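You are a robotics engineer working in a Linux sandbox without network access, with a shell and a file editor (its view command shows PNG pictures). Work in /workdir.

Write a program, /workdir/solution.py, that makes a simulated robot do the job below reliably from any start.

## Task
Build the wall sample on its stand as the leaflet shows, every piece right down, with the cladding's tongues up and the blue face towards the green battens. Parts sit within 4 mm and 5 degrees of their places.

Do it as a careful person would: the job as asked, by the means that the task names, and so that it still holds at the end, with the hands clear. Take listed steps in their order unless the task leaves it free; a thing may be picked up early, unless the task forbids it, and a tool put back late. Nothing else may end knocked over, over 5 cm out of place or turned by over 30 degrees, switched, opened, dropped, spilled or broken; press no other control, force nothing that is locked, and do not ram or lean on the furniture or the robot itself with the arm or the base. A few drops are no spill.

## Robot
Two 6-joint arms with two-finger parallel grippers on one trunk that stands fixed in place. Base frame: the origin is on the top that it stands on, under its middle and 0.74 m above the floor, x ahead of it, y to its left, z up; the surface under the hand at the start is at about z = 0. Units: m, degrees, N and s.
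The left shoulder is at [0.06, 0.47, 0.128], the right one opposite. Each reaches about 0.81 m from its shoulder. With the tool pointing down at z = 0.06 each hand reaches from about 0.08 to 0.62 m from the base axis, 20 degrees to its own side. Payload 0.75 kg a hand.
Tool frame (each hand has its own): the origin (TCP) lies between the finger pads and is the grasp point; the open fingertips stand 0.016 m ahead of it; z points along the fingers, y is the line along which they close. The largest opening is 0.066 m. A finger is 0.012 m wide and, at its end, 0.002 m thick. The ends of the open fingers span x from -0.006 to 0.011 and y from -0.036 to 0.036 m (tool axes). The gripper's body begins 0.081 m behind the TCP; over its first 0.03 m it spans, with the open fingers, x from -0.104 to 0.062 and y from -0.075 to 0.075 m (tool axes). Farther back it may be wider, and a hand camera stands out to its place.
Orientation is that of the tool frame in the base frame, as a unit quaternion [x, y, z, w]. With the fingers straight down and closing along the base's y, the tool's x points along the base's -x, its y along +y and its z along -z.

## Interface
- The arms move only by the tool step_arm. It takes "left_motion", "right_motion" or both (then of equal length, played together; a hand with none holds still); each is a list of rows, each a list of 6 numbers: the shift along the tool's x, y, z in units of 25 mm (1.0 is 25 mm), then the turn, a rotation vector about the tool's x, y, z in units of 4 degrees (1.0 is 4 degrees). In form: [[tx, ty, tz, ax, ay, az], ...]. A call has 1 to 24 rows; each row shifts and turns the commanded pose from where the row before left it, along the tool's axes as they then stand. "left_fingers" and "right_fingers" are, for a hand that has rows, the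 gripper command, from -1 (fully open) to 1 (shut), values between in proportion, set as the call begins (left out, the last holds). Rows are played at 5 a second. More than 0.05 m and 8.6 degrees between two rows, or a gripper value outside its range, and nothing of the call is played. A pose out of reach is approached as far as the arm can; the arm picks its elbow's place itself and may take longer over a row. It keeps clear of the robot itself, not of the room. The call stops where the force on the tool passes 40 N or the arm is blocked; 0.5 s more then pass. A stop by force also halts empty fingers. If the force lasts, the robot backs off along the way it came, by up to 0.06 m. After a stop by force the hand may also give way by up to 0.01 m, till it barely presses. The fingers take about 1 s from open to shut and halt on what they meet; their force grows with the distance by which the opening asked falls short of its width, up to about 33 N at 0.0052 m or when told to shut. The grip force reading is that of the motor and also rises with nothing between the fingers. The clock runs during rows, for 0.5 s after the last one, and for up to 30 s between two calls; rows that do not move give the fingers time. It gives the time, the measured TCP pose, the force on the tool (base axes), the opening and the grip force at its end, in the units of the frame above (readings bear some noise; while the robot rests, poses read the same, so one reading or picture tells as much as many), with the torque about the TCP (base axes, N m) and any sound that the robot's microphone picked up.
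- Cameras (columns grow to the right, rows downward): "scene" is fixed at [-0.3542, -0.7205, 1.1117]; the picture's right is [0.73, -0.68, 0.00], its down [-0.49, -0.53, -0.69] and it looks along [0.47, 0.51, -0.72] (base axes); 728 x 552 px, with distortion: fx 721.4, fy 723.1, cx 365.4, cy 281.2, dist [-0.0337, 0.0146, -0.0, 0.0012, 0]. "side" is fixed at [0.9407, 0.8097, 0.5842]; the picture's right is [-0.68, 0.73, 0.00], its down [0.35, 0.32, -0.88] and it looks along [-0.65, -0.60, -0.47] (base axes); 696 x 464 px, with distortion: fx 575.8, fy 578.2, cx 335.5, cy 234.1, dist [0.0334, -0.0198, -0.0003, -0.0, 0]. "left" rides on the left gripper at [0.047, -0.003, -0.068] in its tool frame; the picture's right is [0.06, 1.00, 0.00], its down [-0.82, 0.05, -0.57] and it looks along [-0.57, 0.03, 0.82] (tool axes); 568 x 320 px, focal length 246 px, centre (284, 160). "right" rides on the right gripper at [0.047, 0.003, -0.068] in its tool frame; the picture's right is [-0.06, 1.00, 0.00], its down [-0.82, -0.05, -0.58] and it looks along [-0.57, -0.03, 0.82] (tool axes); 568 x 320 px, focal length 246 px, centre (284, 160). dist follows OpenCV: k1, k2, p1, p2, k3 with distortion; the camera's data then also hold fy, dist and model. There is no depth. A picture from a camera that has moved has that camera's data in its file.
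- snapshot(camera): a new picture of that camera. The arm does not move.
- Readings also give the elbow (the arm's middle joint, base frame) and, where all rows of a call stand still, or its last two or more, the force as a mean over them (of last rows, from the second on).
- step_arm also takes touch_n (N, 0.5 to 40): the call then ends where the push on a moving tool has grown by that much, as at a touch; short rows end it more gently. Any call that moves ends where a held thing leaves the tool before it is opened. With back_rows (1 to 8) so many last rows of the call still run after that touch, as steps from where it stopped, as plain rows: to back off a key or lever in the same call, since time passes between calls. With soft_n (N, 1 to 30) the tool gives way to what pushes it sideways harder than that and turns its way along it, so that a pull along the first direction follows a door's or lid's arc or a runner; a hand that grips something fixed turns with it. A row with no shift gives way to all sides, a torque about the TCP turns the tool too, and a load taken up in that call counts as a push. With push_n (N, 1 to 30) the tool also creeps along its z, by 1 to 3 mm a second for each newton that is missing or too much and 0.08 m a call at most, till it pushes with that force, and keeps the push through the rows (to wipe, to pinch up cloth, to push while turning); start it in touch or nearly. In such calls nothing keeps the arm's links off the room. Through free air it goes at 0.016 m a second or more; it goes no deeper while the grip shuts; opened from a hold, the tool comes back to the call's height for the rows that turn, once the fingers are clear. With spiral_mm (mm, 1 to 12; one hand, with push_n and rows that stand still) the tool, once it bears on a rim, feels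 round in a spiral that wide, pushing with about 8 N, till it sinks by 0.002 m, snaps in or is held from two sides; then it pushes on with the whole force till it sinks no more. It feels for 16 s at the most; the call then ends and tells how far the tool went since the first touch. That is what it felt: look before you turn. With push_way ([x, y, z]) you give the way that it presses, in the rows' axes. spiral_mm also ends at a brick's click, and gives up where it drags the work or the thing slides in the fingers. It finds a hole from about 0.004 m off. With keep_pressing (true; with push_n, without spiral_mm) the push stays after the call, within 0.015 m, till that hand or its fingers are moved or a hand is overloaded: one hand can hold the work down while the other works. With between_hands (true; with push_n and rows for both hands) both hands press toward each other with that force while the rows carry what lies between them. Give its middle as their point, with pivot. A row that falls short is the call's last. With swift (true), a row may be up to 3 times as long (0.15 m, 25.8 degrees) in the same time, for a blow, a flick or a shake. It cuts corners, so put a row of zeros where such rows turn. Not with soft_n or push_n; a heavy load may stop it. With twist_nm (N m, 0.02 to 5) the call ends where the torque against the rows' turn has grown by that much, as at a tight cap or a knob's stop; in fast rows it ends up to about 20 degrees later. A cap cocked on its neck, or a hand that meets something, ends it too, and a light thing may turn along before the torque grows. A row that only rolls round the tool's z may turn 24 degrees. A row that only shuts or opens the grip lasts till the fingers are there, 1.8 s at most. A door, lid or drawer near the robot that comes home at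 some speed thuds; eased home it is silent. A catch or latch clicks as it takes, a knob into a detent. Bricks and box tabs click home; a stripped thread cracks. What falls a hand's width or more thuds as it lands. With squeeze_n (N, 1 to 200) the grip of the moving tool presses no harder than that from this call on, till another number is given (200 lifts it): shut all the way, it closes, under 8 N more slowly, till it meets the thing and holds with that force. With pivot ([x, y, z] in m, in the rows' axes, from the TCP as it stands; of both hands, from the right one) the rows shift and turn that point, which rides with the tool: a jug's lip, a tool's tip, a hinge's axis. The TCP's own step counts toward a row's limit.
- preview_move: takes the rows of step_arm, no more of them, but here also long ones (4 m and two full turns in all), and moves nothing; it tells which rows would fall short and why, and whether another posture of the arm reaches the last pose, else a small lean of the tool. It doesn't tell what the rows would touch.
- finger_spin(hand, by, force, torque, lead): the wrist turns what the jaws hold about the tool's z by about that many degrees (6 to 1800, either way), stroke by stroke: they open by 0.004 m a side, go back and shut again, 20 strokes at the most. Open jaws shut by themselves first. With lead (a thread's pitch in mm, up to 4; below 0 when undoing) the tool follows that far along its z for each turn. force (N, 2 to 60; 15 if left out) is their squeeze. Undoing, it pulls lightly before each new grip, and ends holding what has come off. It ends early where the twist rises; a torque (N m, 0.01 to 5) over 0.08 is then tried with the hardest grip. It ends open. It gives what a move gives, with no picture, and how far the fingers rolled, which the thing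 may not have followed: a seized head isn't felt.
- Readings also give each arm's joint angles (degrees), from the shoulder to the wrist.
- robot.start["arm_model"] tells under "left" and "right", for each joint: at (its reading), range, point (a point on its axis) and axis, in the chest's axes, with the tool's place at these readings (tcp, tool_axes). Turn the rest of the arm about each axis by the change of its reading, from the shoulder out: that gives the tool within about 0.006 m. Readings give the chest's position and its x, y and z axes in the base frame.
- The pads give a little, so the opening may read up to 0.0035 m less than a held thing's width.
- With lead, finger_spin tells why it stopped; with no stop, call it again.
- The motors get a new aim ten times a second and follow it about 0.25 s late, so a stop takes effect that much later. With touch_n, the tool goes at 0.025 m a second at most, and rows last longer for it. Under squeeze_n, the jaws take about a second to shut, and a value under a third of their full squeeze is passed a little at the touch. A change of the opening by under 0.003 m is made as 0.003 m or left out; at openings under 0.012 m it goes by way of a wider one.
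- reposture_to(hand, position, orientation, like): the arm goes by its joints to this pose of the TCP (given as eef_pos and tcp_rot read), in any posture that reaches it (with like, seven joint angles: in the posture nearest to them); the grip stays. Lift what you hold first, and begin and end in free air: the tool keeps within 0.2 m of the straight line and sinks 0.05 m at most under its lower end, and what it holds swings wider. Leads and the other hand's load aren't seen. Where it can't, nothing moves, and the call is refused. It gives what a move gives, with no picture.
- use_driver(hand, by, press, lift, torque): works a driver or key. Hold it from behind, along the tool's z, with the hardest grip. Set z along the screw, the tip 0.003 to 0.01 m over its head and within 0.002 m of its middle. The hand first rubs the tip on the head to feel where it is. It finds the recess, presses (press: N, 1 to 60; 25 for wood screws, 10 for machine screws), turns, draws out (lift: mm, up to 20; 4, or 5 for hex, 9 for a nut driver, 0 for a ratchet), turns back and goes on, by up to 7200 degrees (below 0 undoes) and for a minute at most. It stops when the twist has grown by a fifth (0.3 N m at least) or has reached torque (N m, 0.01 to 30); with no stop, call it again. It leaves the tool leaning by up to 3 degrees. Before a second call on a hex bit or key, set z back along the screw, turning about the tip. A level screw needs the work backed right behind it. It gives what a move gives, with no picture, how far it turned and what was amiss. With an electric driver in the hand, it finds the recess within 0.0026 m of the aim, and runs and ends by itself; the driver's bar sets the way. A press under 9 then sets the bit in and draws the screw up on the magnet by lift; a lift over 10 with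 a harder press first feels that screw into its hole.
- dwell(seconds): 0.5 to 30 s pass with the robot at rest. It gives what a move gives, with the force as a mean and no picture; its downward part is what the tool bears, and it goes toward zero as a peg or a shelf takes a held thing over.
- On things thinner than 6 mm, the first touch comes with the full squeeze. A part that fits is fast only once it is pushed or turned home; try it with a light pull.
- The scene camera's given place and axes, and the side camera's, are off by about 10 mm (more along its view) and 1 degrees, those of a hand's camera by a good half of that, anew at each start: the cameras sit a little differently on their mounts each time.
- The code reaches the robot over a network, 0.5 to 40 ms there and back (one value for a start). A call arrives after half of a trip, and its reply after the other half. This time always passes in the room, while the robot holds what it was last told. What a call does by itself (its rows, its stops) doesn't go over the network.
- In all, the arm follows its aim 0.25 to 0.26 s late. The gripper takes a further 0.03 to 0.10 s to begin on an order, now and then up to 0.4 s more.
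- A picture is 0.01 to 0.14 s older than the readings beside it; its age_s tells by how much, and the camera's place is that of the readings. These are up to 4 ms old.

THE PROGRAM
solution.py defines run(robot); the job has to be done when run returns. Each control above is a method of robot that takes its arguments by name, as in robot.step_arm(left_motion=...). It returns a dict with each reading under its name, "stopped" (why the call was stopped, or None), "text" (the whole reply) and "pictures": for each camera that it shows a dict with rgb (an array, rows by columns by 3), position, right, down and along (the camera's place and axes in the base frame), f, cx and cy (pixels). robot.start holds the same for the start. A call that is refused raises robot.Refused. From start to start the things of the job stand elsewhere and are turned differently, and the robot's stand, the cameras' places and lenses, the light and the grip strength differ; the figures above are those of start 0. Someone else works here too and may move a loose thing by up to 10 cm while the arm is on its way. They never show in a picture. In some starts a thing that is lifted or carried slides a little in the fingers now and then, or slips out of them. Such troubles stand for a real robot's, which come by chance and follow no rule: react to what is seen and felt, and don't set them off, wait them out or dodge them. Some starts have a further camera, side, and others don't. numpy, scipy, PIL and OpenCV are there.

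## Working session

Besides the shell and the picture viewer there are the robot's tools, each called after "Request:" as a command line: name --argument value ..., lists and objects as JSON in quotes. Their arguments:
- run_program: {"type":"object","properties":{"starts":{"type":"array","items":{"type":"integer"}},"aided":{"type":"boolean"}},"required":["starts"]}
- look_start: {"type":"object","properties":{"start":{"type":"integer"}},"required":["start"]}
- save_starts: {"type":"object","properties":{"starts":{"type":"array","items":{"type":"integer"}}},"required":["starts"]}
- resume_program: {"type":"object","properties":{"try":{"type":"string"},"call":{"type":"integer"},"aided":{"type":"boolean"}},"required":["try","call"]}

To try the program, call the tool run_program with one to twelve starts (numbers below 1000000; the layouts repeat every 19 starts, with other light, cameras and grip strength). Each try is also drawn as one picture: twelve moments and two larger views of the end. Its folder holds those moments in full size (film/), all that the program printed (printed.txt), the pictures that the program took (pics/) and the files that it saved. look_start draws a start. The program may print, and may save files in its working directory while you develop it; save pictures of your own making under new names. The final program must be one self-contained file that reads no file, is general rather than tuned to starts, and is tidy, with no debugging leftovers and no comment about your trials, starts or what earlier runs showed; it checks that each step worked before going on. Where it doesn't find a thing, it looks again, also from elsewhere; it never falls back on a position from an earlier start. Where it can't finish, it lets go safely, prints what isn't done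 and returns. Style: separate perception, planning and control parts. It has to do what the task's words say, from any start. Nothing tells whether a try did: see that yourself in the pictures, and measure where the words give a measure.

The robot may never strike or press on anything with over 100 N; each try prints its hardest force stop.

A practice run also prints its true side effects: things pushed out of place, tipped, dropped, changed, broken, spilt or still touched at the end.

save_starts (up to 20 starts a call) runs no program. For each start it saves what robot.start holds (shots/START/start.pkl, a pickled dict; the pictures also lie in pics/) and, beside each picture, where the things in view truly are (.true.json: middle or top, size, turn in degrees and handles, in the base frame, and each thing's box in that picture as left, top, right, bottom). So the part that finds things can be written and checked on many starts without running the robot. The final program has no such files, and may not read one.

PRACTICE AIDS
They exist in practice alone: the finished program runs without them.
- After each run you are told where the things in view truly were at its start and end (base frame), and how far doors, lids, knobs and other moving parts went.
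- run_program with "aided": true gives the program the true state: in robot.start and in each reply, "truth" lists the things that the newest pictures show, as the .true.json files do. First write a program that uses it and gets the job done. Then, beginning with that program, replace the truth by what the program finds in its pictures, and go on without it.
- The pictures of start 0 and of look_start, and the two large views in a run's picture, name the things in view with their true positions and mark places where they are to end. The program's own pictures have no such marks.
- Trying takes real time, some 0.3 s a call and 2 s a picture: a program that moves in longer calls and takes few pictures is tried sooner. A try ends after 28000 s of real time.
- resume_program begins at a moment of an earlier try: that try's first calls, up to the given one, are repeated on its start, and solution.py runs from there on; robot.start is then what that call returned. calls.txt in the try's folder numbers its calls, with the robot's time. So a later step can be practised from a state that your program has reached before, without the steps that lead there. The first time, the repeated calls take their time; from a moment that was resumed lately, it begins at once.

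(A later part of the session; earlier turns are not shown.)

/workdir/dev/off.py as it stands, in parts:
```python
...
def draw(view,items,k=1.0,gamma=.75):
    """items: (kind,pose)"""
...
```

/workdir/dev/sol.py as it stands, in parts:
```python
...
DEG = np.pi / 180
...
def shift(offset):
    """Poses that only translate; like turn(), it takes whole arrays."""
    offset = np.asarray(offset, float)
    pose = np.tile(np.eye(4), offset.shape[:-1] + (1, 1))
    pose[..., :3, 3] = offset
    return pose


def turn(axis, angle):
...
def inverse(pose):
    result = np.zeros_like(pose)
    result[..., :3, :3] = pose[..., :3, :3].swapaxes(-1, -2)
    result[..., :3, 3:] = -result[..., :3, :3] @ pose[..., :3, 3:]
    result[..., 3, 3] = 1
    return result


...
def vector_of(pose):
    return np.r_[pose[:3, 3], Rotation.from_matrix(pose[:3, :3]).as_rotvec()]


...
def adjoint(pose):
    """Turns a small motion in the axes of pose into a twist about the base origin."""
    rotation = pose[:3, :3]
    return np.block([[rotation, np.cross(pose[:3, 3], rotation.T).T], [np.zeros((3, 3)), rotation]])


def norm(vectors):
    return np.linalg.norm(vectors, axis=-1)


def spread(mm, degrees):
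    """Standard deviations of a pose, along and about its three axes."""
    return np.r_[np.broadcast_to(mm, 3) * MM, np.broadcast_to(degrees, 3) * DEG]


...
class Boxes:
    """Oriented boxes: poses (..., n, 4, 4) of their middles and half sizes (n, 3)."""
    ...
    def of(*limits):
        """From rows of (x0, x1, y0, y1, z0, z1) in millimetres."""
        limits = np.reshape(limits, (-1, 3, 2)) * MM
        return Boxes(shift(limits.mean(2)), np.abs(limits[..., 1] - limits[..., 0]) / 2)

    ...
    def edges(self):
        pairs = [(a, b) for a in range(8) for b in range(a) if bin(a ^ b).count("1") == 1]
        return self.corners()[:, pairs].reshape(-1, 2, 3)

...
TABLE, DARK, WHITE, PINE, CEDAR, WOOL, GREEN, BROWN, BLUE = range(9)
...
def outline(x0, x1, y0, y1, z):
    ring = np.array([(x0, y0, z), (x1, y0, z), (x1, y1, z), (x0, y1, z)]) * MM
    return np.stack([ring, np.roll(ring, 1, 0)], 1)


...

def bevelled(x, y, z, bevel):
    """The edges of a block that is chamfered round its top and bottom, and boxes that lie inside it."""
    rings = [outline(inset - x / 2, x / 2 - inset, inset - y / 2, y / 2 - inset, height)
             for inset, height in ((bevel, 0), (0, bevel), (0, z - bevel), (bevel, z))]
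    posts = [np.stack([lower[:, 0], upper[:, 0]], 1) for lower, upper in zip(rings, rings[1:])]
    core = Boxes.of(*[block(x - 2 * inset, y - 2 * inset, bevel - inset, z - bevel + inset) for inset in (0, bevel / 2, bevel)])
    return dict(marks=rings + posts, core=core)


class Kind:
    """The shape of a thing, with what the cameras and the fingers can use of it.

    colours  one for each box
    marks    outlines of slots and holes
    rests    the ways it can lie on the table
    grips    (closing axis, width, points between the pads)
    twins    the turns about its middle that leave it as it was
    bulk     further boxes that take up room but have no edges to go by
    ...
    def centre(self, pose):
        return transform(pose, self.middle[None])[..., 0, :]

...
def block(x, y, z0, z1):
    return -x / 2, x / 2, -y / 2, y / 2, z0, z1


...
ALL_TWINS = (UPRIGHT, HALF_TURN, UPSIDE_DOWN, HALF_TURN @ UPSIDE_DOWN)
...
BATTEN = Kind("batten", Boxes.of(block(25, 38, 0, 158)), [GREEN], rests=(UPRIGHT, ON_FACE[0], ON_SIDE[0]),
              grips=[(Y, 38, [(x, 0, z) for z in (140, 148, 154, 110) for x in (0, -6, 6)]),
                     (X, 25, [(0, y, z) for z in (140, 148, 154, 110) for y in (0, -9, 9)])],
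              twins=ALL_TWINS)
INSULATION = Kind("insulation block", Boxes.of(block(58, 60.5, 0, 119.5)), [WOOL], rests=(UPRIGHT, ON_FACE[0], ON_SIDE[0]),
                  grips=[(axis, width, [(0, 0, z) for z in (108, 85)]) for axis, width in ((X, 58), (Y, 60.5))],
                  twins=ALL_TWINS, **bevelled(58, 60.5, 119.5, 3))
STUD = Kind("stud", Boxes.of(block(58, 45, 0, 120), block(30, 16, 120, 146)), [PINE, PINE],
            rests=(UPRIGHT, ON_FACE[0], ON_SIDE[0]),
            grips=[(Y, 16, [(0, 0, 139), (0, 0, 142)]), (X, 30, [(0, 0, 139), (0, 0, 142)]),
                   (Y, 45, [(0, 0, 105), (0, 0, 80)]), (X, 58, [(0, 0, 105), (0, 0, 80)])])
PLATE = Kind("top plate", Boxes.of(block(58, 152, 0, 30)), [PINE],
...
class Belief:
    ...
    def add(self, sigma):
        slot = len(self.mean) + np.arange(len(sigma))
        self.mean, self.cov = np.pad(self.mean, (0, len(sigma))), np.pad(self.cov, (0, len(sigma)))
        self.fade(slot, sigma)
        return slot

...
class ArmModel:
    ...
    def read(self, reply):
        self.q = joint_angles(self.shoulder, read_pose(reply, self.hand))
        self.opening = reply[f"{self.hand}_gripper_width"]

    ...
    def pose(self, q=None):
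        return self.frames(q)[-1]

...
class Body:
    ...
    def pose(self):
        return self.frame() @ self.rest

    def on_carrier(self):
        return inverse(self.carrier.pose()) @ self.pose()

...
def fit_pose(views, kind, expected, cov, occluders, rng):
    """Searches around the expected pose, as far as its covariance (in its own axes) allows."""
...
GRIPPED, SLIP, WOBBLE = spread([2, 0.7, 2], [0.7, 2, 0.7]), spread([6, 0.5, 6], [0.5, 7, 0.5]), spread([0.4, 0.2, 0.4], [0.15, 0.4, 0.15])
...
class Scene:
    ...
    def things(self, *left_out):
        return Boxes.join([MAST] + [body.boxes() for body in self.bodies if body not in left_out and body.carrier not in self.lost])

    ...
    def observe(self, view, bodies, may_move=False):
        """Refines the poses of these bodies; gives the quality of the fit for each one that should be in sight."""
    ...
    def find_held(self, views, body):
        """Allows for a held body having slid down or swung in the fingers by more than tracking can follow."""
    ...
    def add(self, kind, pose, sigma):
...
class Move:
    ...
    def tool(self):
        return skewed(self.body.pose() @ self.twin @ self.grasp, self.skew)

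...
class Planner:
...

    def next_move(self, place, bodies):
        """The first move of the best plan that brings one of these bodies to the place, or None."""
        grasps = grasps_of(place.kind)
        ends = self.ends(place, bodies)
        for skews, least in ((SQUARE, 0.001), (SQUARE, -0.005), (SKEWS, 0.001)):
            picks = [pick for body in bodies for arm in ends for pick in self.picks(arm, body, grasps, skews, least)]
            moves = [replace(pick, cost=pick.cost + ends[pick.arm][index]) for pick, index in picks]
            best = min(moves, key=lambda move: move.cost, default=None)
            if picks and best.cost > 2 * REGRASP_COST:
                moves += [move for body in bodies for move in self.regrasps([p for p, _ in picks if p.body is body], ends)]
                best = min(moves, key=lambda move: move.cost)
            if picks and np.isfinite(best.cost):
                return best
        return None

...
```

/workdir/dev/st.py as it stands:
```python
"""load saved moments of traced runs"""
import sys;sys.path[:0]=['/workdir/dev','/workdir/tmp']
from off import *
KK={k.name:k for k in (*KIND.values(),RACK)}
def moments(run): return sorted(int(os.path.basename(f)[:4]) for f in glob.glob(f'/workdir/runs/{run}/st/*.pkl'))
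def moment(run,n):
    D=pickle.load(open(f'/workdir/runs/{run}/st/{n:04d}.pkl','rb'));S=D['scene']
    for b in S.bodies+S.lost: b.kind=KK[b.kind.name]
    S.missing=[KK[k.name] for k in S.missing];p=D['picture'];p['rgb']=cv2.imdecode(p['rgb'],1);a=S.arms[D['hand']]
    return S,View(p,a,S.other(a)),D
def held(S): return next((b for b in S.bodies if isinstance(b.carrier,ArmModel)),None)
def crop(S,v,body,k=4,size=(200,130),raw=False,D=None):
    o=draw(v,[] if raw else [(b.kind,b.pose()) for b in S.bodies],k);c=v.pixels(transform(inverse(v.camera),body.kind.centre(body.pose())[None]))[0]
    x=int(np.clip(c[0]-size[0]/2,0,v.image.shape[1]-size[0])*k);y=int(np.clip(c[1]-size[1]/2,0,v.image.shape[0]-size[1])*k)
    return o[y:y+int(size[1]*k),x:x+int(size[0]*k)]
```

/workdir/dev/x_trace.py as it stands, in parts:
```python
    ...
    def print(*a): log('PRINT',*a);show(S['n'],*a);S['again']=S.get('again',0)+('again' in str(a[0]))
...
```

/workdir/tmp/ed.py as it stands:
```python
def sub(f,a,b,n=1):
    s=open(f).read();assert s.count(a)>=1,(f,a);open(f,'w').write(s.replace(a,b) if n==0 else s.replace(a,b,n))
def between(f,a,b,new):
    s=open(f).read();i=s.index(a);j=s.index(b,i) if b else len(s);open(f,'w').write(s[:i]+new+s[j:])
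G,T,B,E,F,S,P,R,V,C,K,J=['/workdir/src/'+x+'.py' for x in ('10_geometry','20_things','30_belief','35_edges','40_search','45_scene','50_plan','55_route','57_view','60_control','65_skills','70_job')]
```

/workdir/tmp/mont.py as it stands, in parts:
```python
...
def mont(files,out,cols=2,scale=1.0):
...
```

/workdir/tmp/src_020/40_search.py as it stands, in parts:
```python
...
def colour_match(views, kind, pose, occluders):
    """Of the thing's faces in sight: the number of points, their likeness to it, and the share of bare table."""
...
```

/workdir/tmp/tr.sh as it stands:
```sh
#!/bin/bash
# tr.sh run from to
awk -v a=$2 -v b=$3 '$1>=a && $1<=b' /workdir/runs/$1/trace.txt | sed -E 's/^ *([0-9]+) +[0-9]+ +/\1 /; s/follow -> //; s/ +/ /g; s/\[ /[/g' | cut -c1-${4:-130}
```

View /workdir/tmp/a.png

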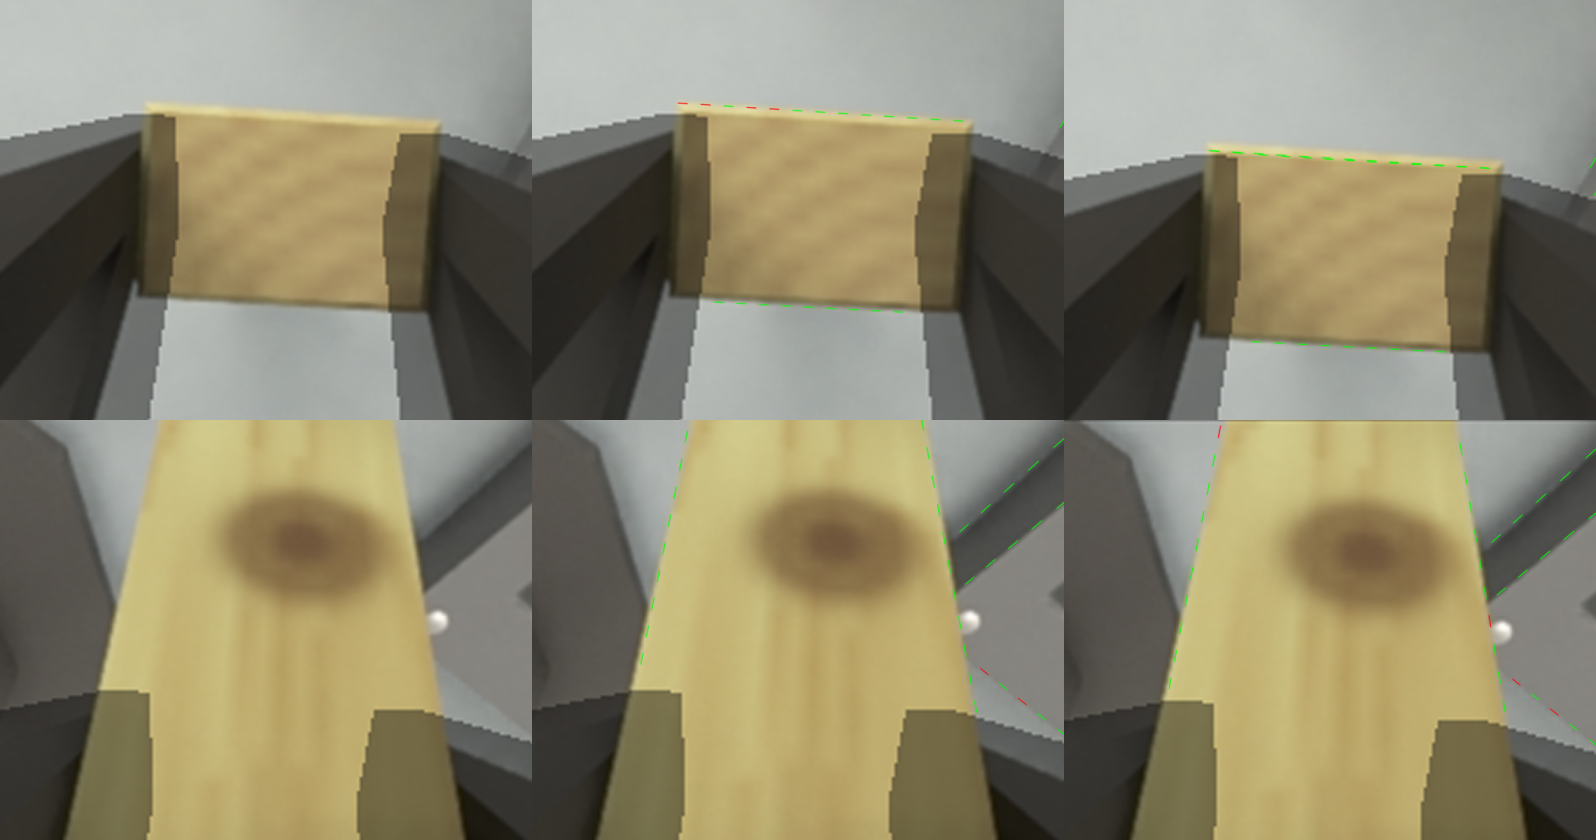

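```bash
cd /workdir && cat > tmp/bev.py <<'E'
import sys;sys.path[:0]=['/workdir/dev']
from st import *
import re
ims=[]
want={'batten':4,'top plate':4,'stud':4,'plasterboard':2,'strand board':2,'fibre board':2}
for run in ('020_start41','020_start43','020_start51','020_start54'):
    L=open(f'runs/{run}/trace.txt').read().split('\n');done=set()
    for i,l in enumerate(L):
        if ' grip -> ' in l:
            n=int(l.split()[0]);m=min(x for x in moments(run) if x>n)
            S,v,D=moment(run,m);b=held(S)
            if b is None or want.get(b.kind.name,0)==0 or b.kind.name in done: continue
            want[b.kind.name]-=1;done.add(b.kind.name)
            o=draw(v,[],2);ims.append((b.kind.name,o[100:560,260:880]))
ims.sort(key=lambda x:x[0])
mont([i for _,i in ims],'tmp/a.png',4,0.7)
print([n for n,_ in ims])
E
python3 tmp/bev.py
```

```text
['batten', 'batten', 'batten', 'batten', 'fibre board', 'fibre board', 'plasterboard', 'plasterboard', 'strand board', 'strand board', 'stud', 'stud', 'stud', 'stud', 'top plate', 'top plate', 'top plate', 'top plate']
```

View /workdir/tmp/a.png

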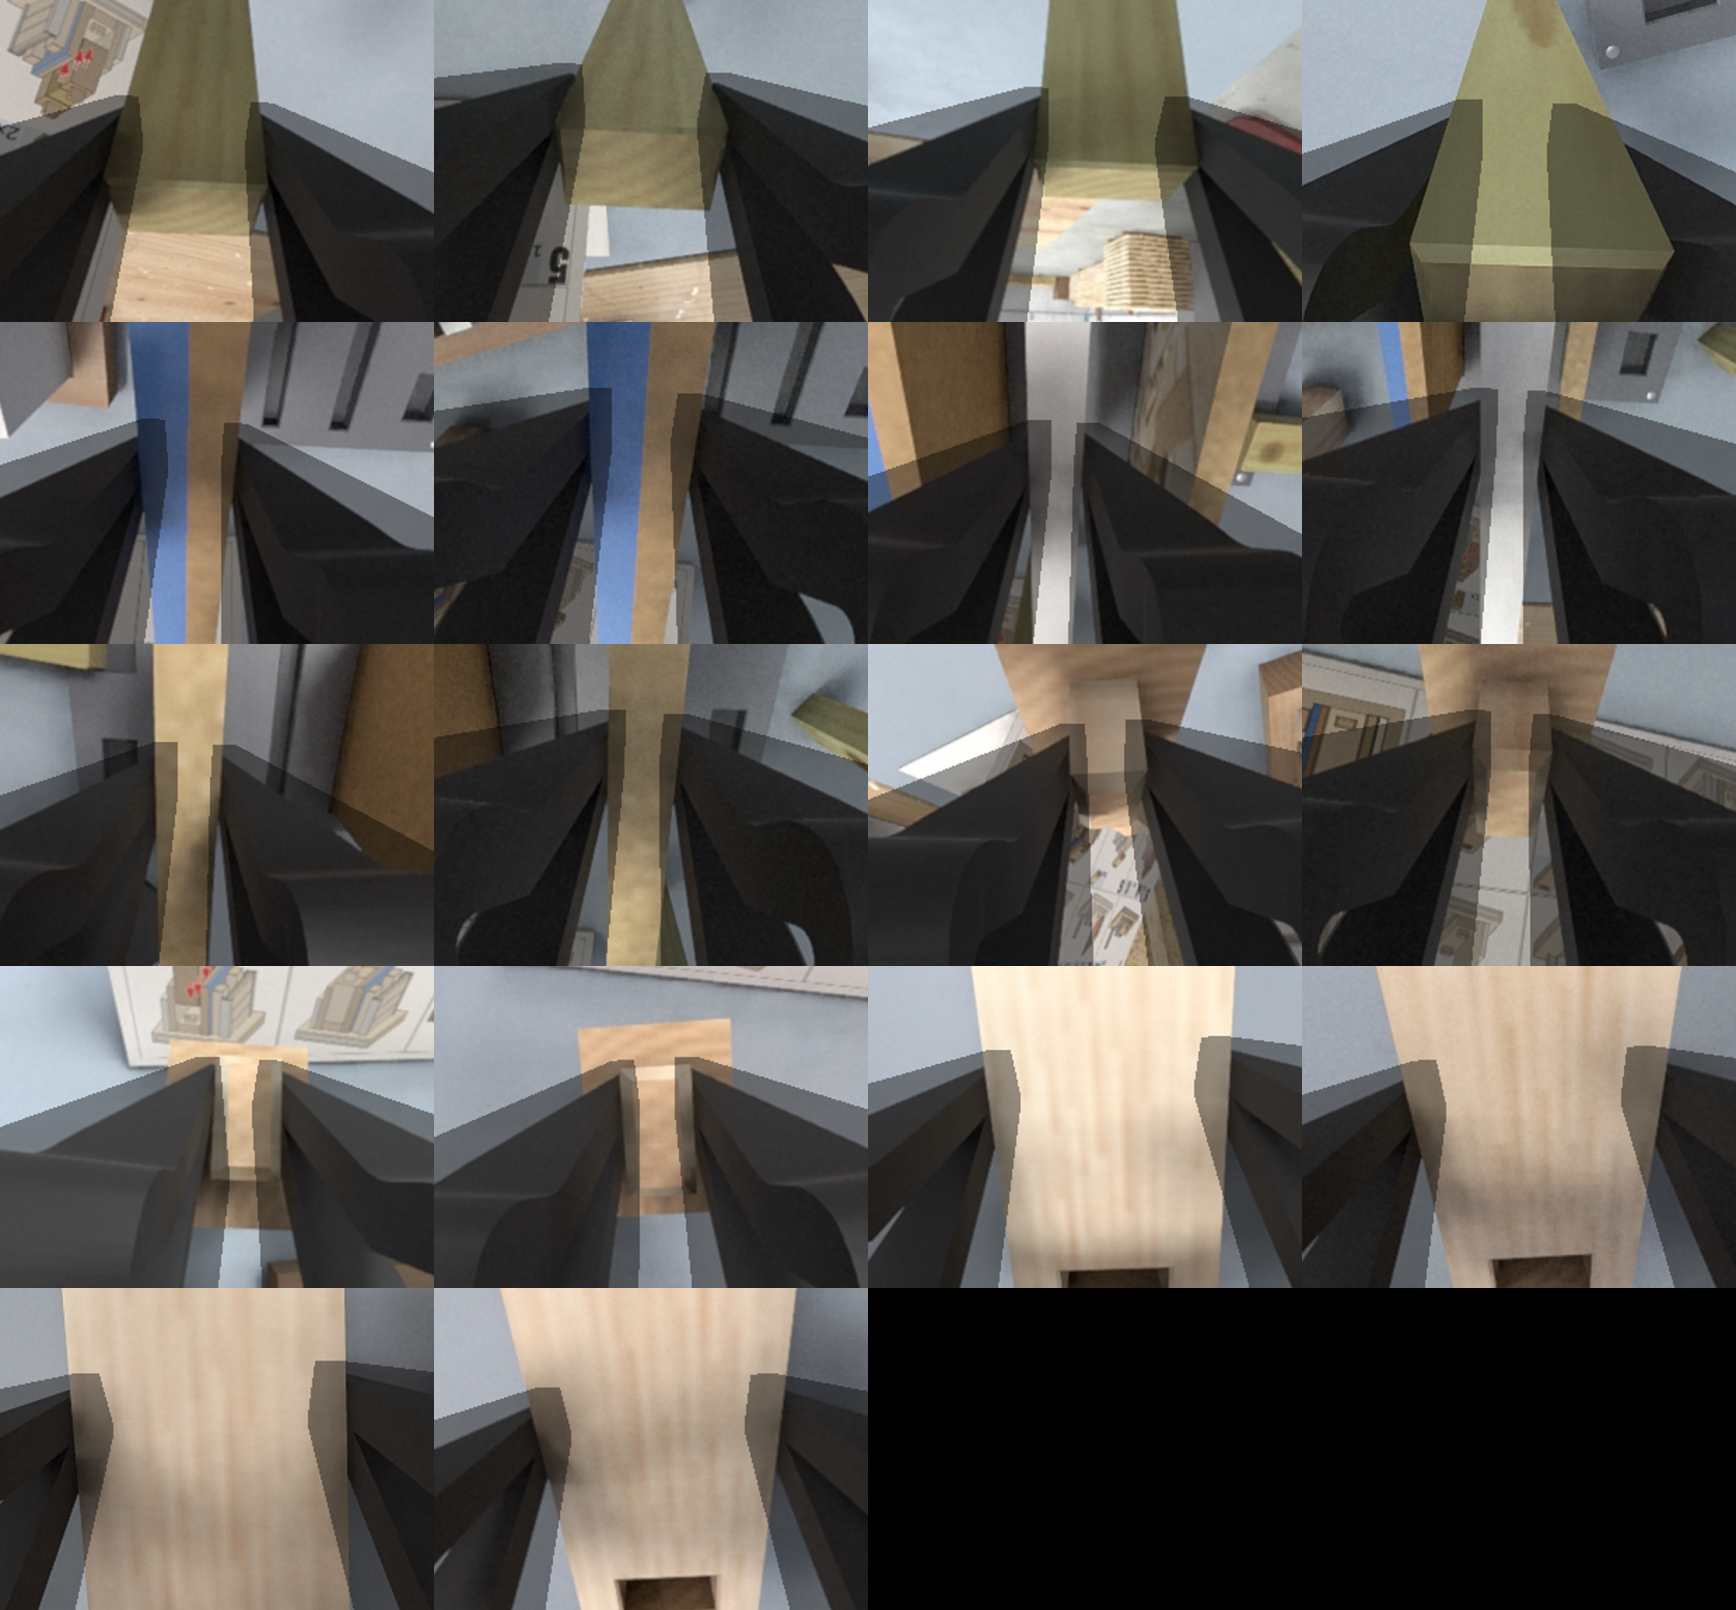

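```bash
cd /workdir && cat > tmp/bev2.py <<'E'
import sys;sys.path[:0]=['/workdir/dev']
from st import *
import re
name=sys.argv[1]
data=[]
for run in sorted(glob.glob('runs/020_*')):
    run=run[5:]
    L=open(f'runs/{run}/trace.txt').read().split('\n');M=moments(run)
    for i,l in enumerate(L):
        if ' grip -> ' in l and [x for x in L[:i] if 'next_move' in x][-1].split()[4]==name:
            n=int(l.split()[0])
            for m in (min(x for x in M if x>n),max(x for x in M if x<n),[x for x in M if x<n][-2]):
                S,v,D=moment(run,m)
                b=min([b for b in S.bodies if b.kind.name==name],key=lambda b:norm(b.kind.centre(b.pose())-v.camera[:3,3]))
                data.append((v,b.pose(),S.things(b),S.rng))
print(len(data))
def score(k):
    r=[]
    for v,p,th,rng in data:
        ax=adjoint(shift([0,0,-0.14]));f=fit_pose([v],k,p,ax*spread(1,0.5)**2@ax.T,th,rng);r.append((f.quality,f.count))
    r=np.array(r);return r[:,0].mean().round(3),r[:,1].mean().round(1),(r[:,0]*r[:,1]).mean().round(1)
if name=='batten':
    print('box',score(BATTEN))
    for bv in (1,1.25,1.5,1.75,2,2.5):
        print(bv,score(Kind('b',Boxes.of(block(25,38,0,158)),[GREEN],**bevelled(25,38,158,bv))))
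else:
    print('box',score(STUD))
    for top in (147,148,149):
      for bv in (2.5,3,3.5):
        rings=[outline(i-15,15-i,i-8,8-i,z) for i,z in ((0,120),(0,top-bv),(bv,top))]
        marks=rings+[np.stack([a[:,0],b[:,0]],1) for a,b in zip(rings,rings[1:])]+[Boxes.of(block(58,45,0,120)).edges()]
        core=Boxes.of(block(58,45,0,120),*[block(30-2*i,16-2*i,120,top-bv+i) for i in (0,bv/2,bv)])
        print(top,bv,score(Kind('b',STUD.boxes,[PINE]*2,marks=marks,core=core)))
E
python3 tmp/bev2.py batten; python3 tmp/bev2.py stud
```

```text
93
box (np.float64(0.721), np.float64(48.8), np.float64(35.2))
1 (np.float64(0.671), np.float64(74.0), np.float64(49.3))
1.25 (np.float64(0.668), np.float64(73.7), np.float64(48.7))
1.5 (np.float64(0.64), np.float64(73.6), np.float64(46.7))
1.75 (np.float64(0.601), np.float64(73.5), np.float64(43.7))
2 (np.float64(0.568), np.float64(73.4), np.float64(41.4))
2.5 (np.float64(0.537), np.float64(73.6), np.float64(39.3))
78
box (np.float64(0.668), np.float64(58.1), np.float64(38.8))
147 2.5 (np.float64(0.62), np.float64(73.5), np.float64(45.7))
147 3 (np.float64(0.623), np.float64(73.6), np.float64(46.2))
147 3.5 (np.float64(0.57), np.float64(73.8), np.float64(42.4))
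148 2.5 (np.float64(0.633), np.float64(73.7), np.float64(46.9))
148 3 (np.float64(0.668), np.float64(73.7), np.float64(49.7))
148 3.5 (np.float64(0.625), np.float64(73.9), np.float64(46.8))
149 2.5 (np.float64(0.585), np.float64(73.9), np.float64(43.3))
149 3 (np.float64(0.632), np.float64(73.7), np.float64(46.9))
149 3.5 (np.float64(0.623), np.float64(74.1), np.float64(46.6))
```

```bash
cd /workdir && for a in "020_start41 436 460" "020_start49 610 640" "020_start51 505 513" "020_start54 444 478" "020_start56 196 248"; do echo "== $a"; tmp/tr.sh $a 150 | grep -v "stand n" | grep -v "^[0-9]* [lr] n" | grep -v "fingers\|insert\|post_obs\|back_off"; done
```

```text
== 020_start41 436 460
436 see l batten n46 q 0.75/0.78 d [0. -0.1 0.2 -0. -0.1 -0.1] err[0.4 -0.3 0.1] yaw1.0 tilt 0.3/1
436 see r batten n21 q 0.67/0.74 d [-0.3 -0.4 0.3 -0.2 0. -0. ] err[0.2 -0.5 0.4] yaw0.9 tilt 0.4/1
441 see l batten n46 q 0.80/0.81 d [0.2 0.1 0. 0. -0.1 -0.1] err[0.7 -0.1 -0.1] yaw0.6 tilt 0.2/0
441 see r batten n22 q 0.74/0.80 d [-0.3 -0.2 0.2 -0.1 0. 0. ] err[0.5 -0.2 0.2] yaw0.7 tilt 0.1/0
441 advance batten [47.5 -44.7 39. ]->[47.5 -44.7 26. ] roll0
442 lT n1 e[0.6 -0.1 3.2] dq[0 -3 -2 1 0 -2] F[2 -5 3]
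443 lT n1 e[0.4 -2.4 6.4] dq[0 -2 -8 -1 1 -2] F[3 -8 12]
444 lT n1 e[0.1 -3.1 10.2] dq[0 -4 -11 -2 2 0] F[0 -1 10]
445 see r batten n20 q 0.37/0.62 d [-5.9 -0.2 -0.1 -0.1 2.7 -0. ] err[-0.5 0. 0.1] yaw-0.1 tilt 1.4/1
445 advance -> JAM at [48. -44.1 32.1 0.2 1.4 -0.1] err[-0.5 0. 0.1] yaw-0.1 tilt 1.4/1
447 see l batten n41 q 0.78/0.80 d [0.6 -0.3 0.3 -0.1 -0.4 0. ] err[-0.5 0.1 0.4] yaw-0.0 tilt 0.9/1
447 see r batten n20 q 0.63/0.61 d [-0.2 0. -0.1 0. 0.1 0. ] err[-0.5 0.1 0.4] yaw-0.0 tilt 1.1/1
448 lT n1 e[-0.1 0.1 -2.1] dq[0 3 -1 -1 3 -1] F[0 2 -6]
459 see l batten n39 q 0.57/0.75 d [2. -1.4 0.7 -0.2 -1.1 -0. ] err[0.3 -0.4 0. ] yaw0.1 tilt 0.6/1
459 see r batten n41 q 0.67/0.71 d [-1.9 0. -0.8 0. 1. -0.6] err[-0.1 -0.4 -0.7] yaw-0.5 tilt 0.6/1
== 020_start49 610 640
613 see l batten n36 q 0.58/0.70 d [0.3 0.2 -0. 0. -0.1 0. ] err[-0.4 -0.3 -0.5] yaw1.1 tilt 0.2/180
613 see r batten n28 q 0.79/0.79 d [-0.4 -0.1 -0.1 -0.1 0.2 -0.1] err[-0.5 -0.3 -0.5] yaw1.0 tilt 0.1/180
613 advance batten [47.5 44.7 39. ]->[47.5 44.7 26. ] roll0
614 lT n1 e[0.5 -1.1 -1.3] dq[0 4 -4 0 1 -4] F[4 -8 8]
615 lT n1 e[-0.4 -0.7 5.2] dq[-1 -1 -7 4 5 -7] F[6 -15 4]
616 lT n1 e[-0.7 -2.1 9.2] dq[-1 -3 -8 -3 1 -2] F[-2 2 7]
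617 see r batten n22 q 0.59/0.83 d [-5.3 0.1 -0.1 0. 2.1 -0.1] err[-0.3 -0.4 -0.8] yaw1.0 tilt 1.1/179
617 advance -> JAM at [47.1 45. 31.2 0.1 1.1 -0. ] err[-0.3 -0.4 -0.8] yaw1.0 tilt 1.1/179
619 see l batten n37 q 0.58/0.72 d [-16.6 -0.3 -0.9 -0. 7.6 -0. ] err[-6.5 -0.5 -2.4] yaw1.0 tilt 8.7/179
619 see r batten n31 q 0.29/0.83 d [16.2 -0. 3.1 -0.1 -7.5 -0.1] err[-0.4 -0.5 -0.9] yaw0.9 tilt 1.2/179
620 lT n1 e[1.3 1.2 -2.9] dq[1 0 6 -1 -3 2] F[0 1 -6]
631 see l batten n34 q 0.61/0.77 d [6.1 1.2 2.7 0.4 -3.4 -0. ] err[0.5 0.1 0.6] yaw0.5 tilt 3.4/179
631 see r batten n56 q 0.73/0.74 d [-5.2 -1.7 -0.8 -0.6 2.2 0.2] err[-1.5 -0.8 -0.4] yaw0.6 tilt 1.2/179
635 see l batten n36 q 0.48/0.68 d [4.9 -0.6 -1. -0.1 -1.8 -0. ] err[0. -1. 0.6] yaw1.2 tilt 1.9/180
635 see r batten n26 q 0.82/0.83 d [-4.5 0.1 -0.7 0.1 2.3 -0.2] err[-1.3 -1. -0.2] yaw1.0 tilt 0.4/180
635 advance batten [47.5 44.7 39. ]->[47.5 44.7 26. ] roll0
636 lT n1 e[-0.6 -0.4 0.3] dq[-1 0 -1 3 -1 -3] F[7 -18 1]
637 lT n1 e[-0.1 -1.2 5.1] dq[0 -2 -4 -4 1 1] F[2 -6 7]
638 lT n1 e[-0.3 -2.2 9.1] dq[0 -4 -5 -7 -2 1] F[0 0 6]
639 see r batten n21 q 0.46/0.82 d [-5.8 -0. 0.1 -0. 2.4 -0.3] err[-1. -0.3 -0.7] yaw-0.1 tilt 1.1/179
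639 advance -> JAM at [47.4 45.1 31.3 0. 1.1 -0.1] err[-1. -0.3 -0.7] yaw-0.1 tilt 1.1/179
== 020_start51 505 513
505 see l batten n33 q 0.61/0.79 d [-2.5 -0.8 4.4 0.2 0.3 0.2] err[-0.2 -0.2 -0.1] yaw-0.6 tilt 0.3/0
505 see r batten n33 q 0.73/0.73 d [-0.1 -0.2 0.4 -0.1 0. 0. ] err[-0.2 -0.3 0.3] yaw-0.6 tilt 0.3/0
508 see l batten n36 q 0.80/0.80 d [0.1 -0. 0.1 -0. -0.1 -0.1] err[-0.2 -0.8 0.3] yaw-0.9 tilt 0.1/0
508 see r batten n27 q 0.65/0.67 d [-0.1 -0.1 -0.1 -0. 0. 0. ] err[-0.2 -0.9 0.1] yaw-0.9 tilt 0.2/0
508 advance batten [47.5 44.7 39. ]->[47.5 44.7 26. ] roll0
509 lT n1 e[1.7 -0.5 0.9] dq[1 3 -7 1 3 -1] F[12 -18 3]
510 lT n1 e[0.3 0.4 6.1] dq[1 -5 0 -2 -1 3] F[12 -16 4]
511 lT n1 e[-0.1 -1.7 9. ] dq[0 -6 1 -9 -8 8] F[4 -3 7]
512 see r batten n25 q 0.50/0.68 d [-6.6 -0.9 1.1 -0.4 2.7 -0.1] err[-0.8 -0.3 0.1] yaw-0.3 tilt 1.3/1
512 advance -> JAM at [46.5 44.9 32.1 0.1 1.3 -0.3] err[-0.8 -0.3 0.1] yaw-0.3 tilt 1.3/1
== 020_start54 444 478
449 see r batten n36 q 0.72/0.84 d [0.7 -0.1 -0. -0. -0.3 -0. ] err[-0.8 -0.9 0.8] yaw0.0 tilt 0.3/1
449 see l batten n40 q 0.84/0.87 d [-0.6 -0. 0. -0. 0.3 -0. ] err[-0.9 -0.9 0.9] yaw0.0 tilt 0.1/1
449 advance batten [47.5 -44.7 39. ]->[47.5 -44.7 26. ] roll0
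450 rT n1 e[0.2 0.5 0.9] dq[0 -1 0 2 -2 -3] F[0 1 4]
451 rT n1 e[-0.1 2.2 6.5] dq[-1 -3 -6 6 1 0] F[2 2 9]
452 rT n1 e[-1.5 4.1 9.9] dq[2 -7 -6 8 -4 -3] F[2 2 12]
453 see l batten n35 q 0.42/0.65 d [5.9 0.6 2.3 0.2 -1.9 0.3] err[-1.5 0.4 1.9] yaw-0.6 tilt 0.8/1
453 advance -> JAM at [44.4 -42.9 33.9 0.7 -0.2 0.4] err[-1.5 0.4 1.9] yaw-0.6 tilt 0.8/1
455 see l batten n38 q 0.64/0.70 d [0.5 0.1 -0.4 0. 0.1 0.3] err[-2.5 1.9 8.5] yaw-0.2 tilt 0.8/1
455 see r batten n33 q 0.38/0.86 d [-10.6 -1.8 4.2 -0.3 5.1 -0.2] err[-6.1 0.4 12.4] yaw-0.4 tilt 5.1/1
456 rT n1 e[-0.8 0.2 -1.3] dq[1 3 -2 -1 3 -4] F[0 1 -7]
468 see r batten n39 q 0.34/0.83 d [13.6 0.3 -5.8 -0.1 -6.8 0.1] err[1. -1. 0.7] yaw0.5 tilt 6.8/5
468 see l batten n36 q 0.87/0.89 d [-3.5 -0.4 0.4 -0.2 1.7 -0.1] err[-0.2 -1.2 1. ] yaw0.5 tilt 5.1/5
473 see r batten n36 q 0.53/0.83 d [3.8 0.7 1.4 0.1 -1.9 0.1] err[1.4 -0.5 0.2] yaw-0.2 tilt 1.9/1
473 see l batten n33 q 0.81/0.83 d [-4.6 -0.2 0.2 -0.1 1.9 -0. ] err[-0.6 -0.5 0.3] yaw-0.3 tilt 0.0/1
473 advance batten [47.5 -44.7 39. ]->[47.5 -44.7 26. ] roll0
474 rT n1 e[-0.2 0.1 0.7] dq[0 -2 1 2 -2 -2] F[0 1 5]
475 rT n1 e[-0.6 1.9 6.7] dq[0 -5 -4 6 -1 -2] F[-1 0 10]
476 rT n1 e[-1.1 3.7 10.2] dq[1 -7 -7 7 -1 -1] F[0 1 12]
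477 see l batten n28 q 0.64/0.75 d [4.9 0.5 0.2 0.2 -1.6 0.1] err[-1. 0.4 0.2] yaw0.2 tilt 0.6/1
477 advance -> JAM at [44.7 -43.1 32.2 0.6 -0. 0.2] err[-1. 0.4 0.2] yaw0.2 tilt 0.6/1
== 020_start56 196 248
196 see r strand n51 q 0.71/0.71 d [-0.2 -0.2 -0.1 -0.1 0. -0. ] err[-0.1 0.6 0.4] yaw0.1 tilt 4.9/5
196 advance strand [-64.5 -3.2 44.6]->[-64.5 5.1 26. ] roll-5
197 lT n1 e[0.4 -0.7 2.4] dq[1 0 -4 4 4 -1] F[-1 -1 3]
198 lT n1 e[0.3 -0.5 2. ] dq[0 -1 -2 1 1 -2] F[-1 0 3]
199 see r strand n49 q 0.69/0.68 d [-0.1 -0.5 -0.1 -0.1 0. 0.1] err[-0.2 -0.6 0.8] yaw0.1 tilt 5.3/5
200 lT n1 e[0.3 -0.8 0.2] dq[0 1 -1 0 -1 0] F[2 -12 -2]
201 lT n1 e[-1.2 -1.7 1.4] dq[-3 0 -1 -2 -5 3] F[2 -12 -2]
202 see r strand n49 q 0.72/0.72 d [0. -1.4 0.1 -0.5 0. -0.1] err[-0.6 0.6 0.4] yaw-0.1 tilt 6.1/6
203 lT n1 e[-1.4 -0.8 2.6] dq[-3 -3 1 -2 -5 4] F[-2 10 -4]
204 lT n1 e[-1. -0.1 3.1] dq[-1 -3 1 -3 -2 4] F[-2 9 -4]
205 see r strand n45 q 0.73/0.73 d [-0.1 -0.7 0. -0.4 0. -0.1] err[-0.5 0.9 0.7] yaw-0.3 tilt 1.5/2
205 advance -> JAM at [-65. 1. 29.3 -1.5 -0.2 -0.3] err[-0.5 0.9 0.7] yaw-0.3 tilt 1.5/2
207 see r strand n45 q 0.73/0.73 d [0.1 -0.1 0.1 -0.1 -0. -0. ] err[-0.7 0.7 0.6] yaw-0.2 tilt 1.6/2
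208 lT n1 e[-1.6 0. -1.5] dq[-2 1 1 1 -1 1] F[1 -1 -8]
219 see r strand n82 q 0.75/0.77 d [0.5 -0.1 0.8 -0.2 -0. 0.1] err[-0.3 -0.4 1.4] yaw0.3 tilt 0.4/1
223 see r strand n60 q 0.80/0.76 d [-0.2 -1. -0.4 -0.1 0.1 -0. ] err[-0.4 -0.3 0.9] yaw0.1 tilt 0.3/1
229 see r strand n64 q 0.84/0.84 d [-0.1 0.1 -0.2 0.1 0. -0. ] err[-0.4 0.2 1.7] yaw-0.2 tilt 0.0/0
229 advance strand [-64. 0. 72.]->[-64.5 -3.2 44.6] roll0
230 lT n1 e[0.1 -0.1 -2. ] dq[0 2 0 1 1 -2] F[3 -12 0]
231 lT n1 e[-0.5 0.2 -1.8] dq[1 1 2 -6 0 6] F[3 -12 -1]
232 see r strand n65 q 0.77/0.78 d [0.2 0.1 -0.1 0. -0.1 -0. ] err[-0.2 -0.4 1.2] yaw-0.2 tilt 3.3/4
233 lT n1 e[-0.2 -0.3 -1.5] dq[1 2 2 -9 -2 9] F[2 -12 -2]
234 see r strand n55 q 0.72/0.72 d [0.1 0.1 -0. 0. -0. -0. ] err[-0.1 0.2 1.2] yaw-0.2 tilt 5.1/5
234 advance -> ok at [-65. -3.7 43. -5.1 0. -0.2] err[-0.1 0.2 1.2] yaw-0.2 tilt 5.1/5
240 see r strand n54 q 0.74/0.74 d [0.2 -0.2 0.2 -0.1 -0.1 -0. ] err[-0.4 -0.2 0.4] yaw0.2 tilt 5.2/5
240 advance strand [-64.5 -3.2 44.6]->[-64.5 5.1 26. ] roll-5
241 lT n1 e[0.6 -0.8 2. ] dq[0 -1 -1 0 -3 -1] F[0 0 4]
242 lT n1 e[-0.1 -0.8 2. ] dq[0 -1 -2 -1 0 0] F[-1 0 2]
243 see r strand n50 q 0.71/0.72 d [-0.1 0.1 0. 0. 0. -0. ] err[-0.9 0.4 0.9] yaw-0.0 tilt 5.2/5
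244 lT n1 e[-0.5 -0.8 0.5] dq[1 2 -2 -6 3 10] F[2 -12 -2]
245 lT n1 e[0.9 -1.3 2.5] dq[0 0 -4 2 0 -5] F[4 -13 -3]
246 see r strand n51 q 0.70/0.72 d [-0.3 -3. -0. -1.1 0.1 0. ] err[-0.3 -0.1 1.5] yaw0.3 tilt 6.3/7
247 lT n1 e[-0.8 -0.4 3. ] dq[-1 -3 0 -4 -2 6] F[-1 8 -4]
247 advance -> JAM at [-65.1 0.5 32.6 -4. -0.2 -0.3] err[-1.7 -3.3 -1.1] yaw-0.3 tilt 4.0/7
```

```bash
cd /workdir && cat > tmp/e5.py <<'E'
from ed import *
between(T,'def bevelled(','class Kind:','''def bevelled(x, y, z0, z1, bevel, *plain):
    """The edges of a block that is chamfered round both ends and of further plain ones, and boxes that lie inside them."""
    rings = [outline(inset - x / 2, x / 2 - inset, inset - y / 2, y / 2 - inset, height)
             for inset, height in ((bevel, z0), (0, z0 + bevel), (0, z1 - bevel), (bevel, z1))]
    posts = [np.stack([lower[:, 0], upper[:, 0]], 1) for lower, upper in zip(rings, rings[1:])]
    core = [block(x - 2 * inset, y - 2 * inset, z0 + bevel - inset, z1 - bevel + inset) for inset in (0, bevel / 2, bevel)]
    return dict(marks=[*rings, *posts, *[Boxes.of(box).edges() for box in plain]], core=Boxes.of(*core, *plain))


''')
sub(T,'bevelled(58, 60.5, 119.5, 3)','bevelled(58, 60.5, 0, 119.5, 3)')
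sub(T,'''for y in (0, -9, 9)])],
              twins=ALL_TWINS)''','''for y in (0, -9, 9)])],
              twins=ALL_TWINS, **bevelled(25, 38, 0, 158, 1.2))''')
sub(T,'''(X, 58, [(0, 0, 105), (0, 0, 80)])])''','''(X, 58, [(0, 0, 105), (0, 0, 80)])],
            **bevelled(30, 16, 110, 148, 3, block(58, 45, 0, 120)))''')
E
cp -r src tmp/src_old; cat > tmp/held.py <<'E'
import sys;sys.path[:0]=['/workdir/dev']
from st import *
for name in ('batten','stud'):
  R=[]
  for run in sorted(glob.glob('runs/020_*')):
    run=run[5:]
    L=open(f'runs/{run}/trace.txt').read().split('\n');M=moments(run)
    for i,l in enumerate(L):
        if ' grip -> ' in l and [x for x in L[:i] if 'next_move' in x][-1].split()[4]==name:
            n=int(l.split()[0]);m=min(x for x in M if x>n)
            S,v,D=moment(run,m);b=held(S)
            if b is None: continue
            p=b.pose();S.find_held([v],b);sw=not np.allclose(p,b.pose());q=S.observe(v,[b],True)
            d=vector_of(inverse(p)@b.pose())/spread(1,1);R.append(d)
            if sw or norm(d[3:])>1.5: print(run,m,'switch' if sw else '',d,list(q.values()))
  print(name,np.sqrt(np.mean(np.square(R),0)))
E
python3 tmp/held.py; (cd tmp; python3 e5.py); python3 tmp/held.py
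```

```text
020_start49 417 switch [ 3.74 -0.25  0.62 -0.25 -2.27  0.03] [np.float32(0.821066)]
020_start49 497 switch [20.51 -0.03 -1.77 -0.02 -7.67  0.04] [np.float32(0.8093206)]
020_start49 527 switch [21.83 -0.01 -1.18 -0.02 -8.04  0.1 ] [np.float32(0.86900425)]
020_start51 491  [21.97  0.16 -5.84 -0.02 -7.1  -0.04] [np.float32(0.7906583)]
batten [6.77 0.64 1.19 0.24 2.44 0.09]
020_start41 722  [-3.55  1.15  1.    0.26  1.61  0.12] [np.float32(0.7204126)]
020_start43 735  [ 3.15  0.58  1.06  0.16 -1.49 -0.07] [np.float32(0.5816183)]
020_start48 712  [ 3.24 -0.98  0.99 -0.1  -1.61  0.26] [np.float32(0.52721566)]
020_start49 953  [-3.97 -0.23  0.35 -0.01  1.82 -0.03] [np.float32(0.6069574)]
stud [1.51 0.79 0.53 0.26 0.72 0.12]
020_start49 527 switch [21.76  0.05 -0.45 -0.01 -8.08  0.12] [np.float32(0.6165251)]
batten [3.95 0.71 0.91 0.25 1.47 0.08]
stud [0.57 0.67 0.52 0.17 0.26 0.13]
```

```bash
cd /workdir && cat > tmp/d49.py <<'E'
import sys;sys.path[:0]=['/workdir/dev']
from st import *
for n in (497,527):
    S,v,D=moment('020_start49',n)
    b=held(S);tool=b.carrier.pose();th=S.things(b);k=b.kind
    for sw in (0,-8,-13,13,8):
        pose=tool@turn(Y,sw*DEG)@b.on_carrier();axes=adjoint(inverse(pose)@tool)
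        for sg in (WOBBLE,SLIP+WOBBLE):
            f=fit_pose([v],k,pose,axes*sg**2@axes.T,th,S.rng);print(n,sw,vector_of(inverse(tool)@f.pose@inverse(b.on_carrier()))/spread(1,1),f.count,round(float(f.quality),2),np.round(colour_match([v],k,f.pose,th),2))
E
python3 tmp/d49.py; sed -n 1,45p src/40_search.py
```

```text
497 0 [ 0.03  0.    0.01  0.   -0.   -0.  ] 43 0.65 [9.   0.79 0.  ]
497 0 [ 0.66 -0.   -1.03  0.01  0.9  -0.02] 42 0.67 [9.   0.79 0.  ]
497 -8 [ 0.03  0.    0.03 -0.   -7.68  0.  ] 49 0.69 [18.    0.4   0.29]
497 -8 [-0.03 -0.   -0.02 -0.   -7.56 -0.01] 49 0.68 [18.    0.4   0.23]
497 -13 [  0.02  -0.    -0.05   0.   -12.98  -0.  ] 50 0.43 [18.    0.4   0.47]
497 -13 [  0.28  -0.01  -0.62   0.01 -13.27  -0.03] 50 0.52 [18.    0.4   0.46]
497 13 [ 0.17 -0.03  0.08  0.01 12.94 -0.01] 57 0.4 [18.    0.4   0.42]
497 13 [ 0.39 -0.01 -0.37  0.1   5.52 -0.17] 44 0.69 [9.   0.79 0.  ]
497 8 [-0.19  0.02 -0.03  0.    7.92  0.  ] 56 0.49 [18.    0.63  0.  ]
497 8 [ 0.45  0.04 -0.57 -0.02  6.31  0.03] 44 0.64 [9.   0.79 0.  ]
527 0 [ 0.06  0.    0.05  0.   -0.01 -0.  ] 42 0.61 [9.   0.79 0.  ]
527 0 [ 0.66  0.   -0.33  0.   -0.76 -0.  ] 42 0.7 [9.  0.8 0. ]
527 -8 [ 0.04 -0.    0.02  0.   -7.78 -0.  ] 51 0.75 [18.    0.41  0.29]
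527 -8 [ 0.87  0.   -1.16  0.01 -7.69 -0.01] 52 0.76 [18.    0.41  0.29]
527 -13 [ -0.06   0.    -0.11  -0.   -12.97  -0.  ] 51 0.48 [18.    0.4   0.49]
527 -13 [  0.38  -0.01  -1.1    0.   -13.35  -0.01] 53 0.55 [18.    0.4   0.48]
527 13 [ 0.09  0.02  0.04 -0.   12.99  0.01] 56 0.46 [18.    0.4   0.46]
527 13 [-0.87 -0.06  2.03  0.05  8.01 -0.1 ] 57 0.61 [18.    0.79  0.  ]
527 8 [-0.03  0.08 -0.05 -0.01  8.01  0.02] 59 0.61 [18.   0.8  0. ]
527 8 [ 0.38  0.2   0.48 -0.04  3.24  0.07] 43 0.68 [9.  0.8 0. ]
# ---- Colours and the search for things -----------------------------------------------

# Warmth, greenness and brightness of each colour against the table's (logarithms): means, then spreads.
PALETTE = np.array([[0.00, 0.000, -0.05, 0.06, 0.03, 0.35], [0.08, -0.01, -0.80, 0.12, 0.04, 0.45],
                    [0.25, 0.005, -0.05, 0.11, 0.04, 0.90], [0.48, 0.020, -0.10, 0.20, 0.05, 0.90],
                    [0.80, 0.000, -0.50, 0.24, 0.05, 0.90], [0.66, 0.135, -0.25, 0.18, 0.05, 0.90],
                    [0.54, 0.145, -0.50, 0.22, 0.07, 0.90], [0.80, 0.060, -0.70, 0.18, 0.05, 1.00],
                    [-0.84, -0.01, -0.65, 0.40, 0.10, 1.00]], np.float32)
CORNER, CELL, GRID = np.array([-0.1, -0.74]), 0.004, (215, 370)
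LAYERS = np.array([6, 16, 28, 42, 60, 85, 108, 132, 150, 168, 195, 235]) * MM


def shades(rgb):
    red, green, blue = np.moveaxis(np.log(rgb + 0.02), -1, 0)
    return np.stack([red - blue, green - (red + blue) / 2, (red + green + blue) / 3], -1)


def table_shade(views):
    """The commonest shade in the places where these views should show the table."""
    points = np.mgrid[0:0.5:0.02, -0.6:0.6:0.02, 0:1].reshape(3, -1).T
    samples = np.concatenate([view.shades_at(points, MAST)[0] for view in views])
    centre = np.median(samples[samples[:, 0] < np.median(samples[:, 0])], 0)
    for _ in range(5):
        centre = np.median(samples[(np.abs(samples - centre) < [0.08, 0.04, 0.5]).all(1)], 0)
    return centre


def likeness(shade, colour):
    """From 0 to 1: how much shades, taken against the table's, look like a colour."""
    return np.exp(-0.5 * sum(np.square((shade[..., i] - PALETTE[colour, i]) / PALETTE[colour, 3 + i]) for i in range(3)))


def colour_match(views, kind, pose, occluders):
    """Of the thing's faces in sight: the number of points, their likeness to it, and the share of bare table."""
    points, colours = transform(pose, kind.skin), kind.skin_colours
    solid = Boxes.join([occluders, kind.boxes.at(pose)])
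    sampled = [view.shades_at(points, solid) for view in views]
    shade = np.concatenate([shade - view.arm.table_shade for view, (shade, _) in zip(views, sampled)])
    colours = np.concatenate([colours[seen] for _, seen in sampled])
    alike, count = likeness(shade, colours), max(len(shade), 1)
    return len(shade), alike.sum() / count, np.maximum(likeness(shade, TABLE) - alike, 0).sum() / count


class Volume:
    """For cells in layers over the table: how the pixels that they fall on look, as a mean over views."""
```

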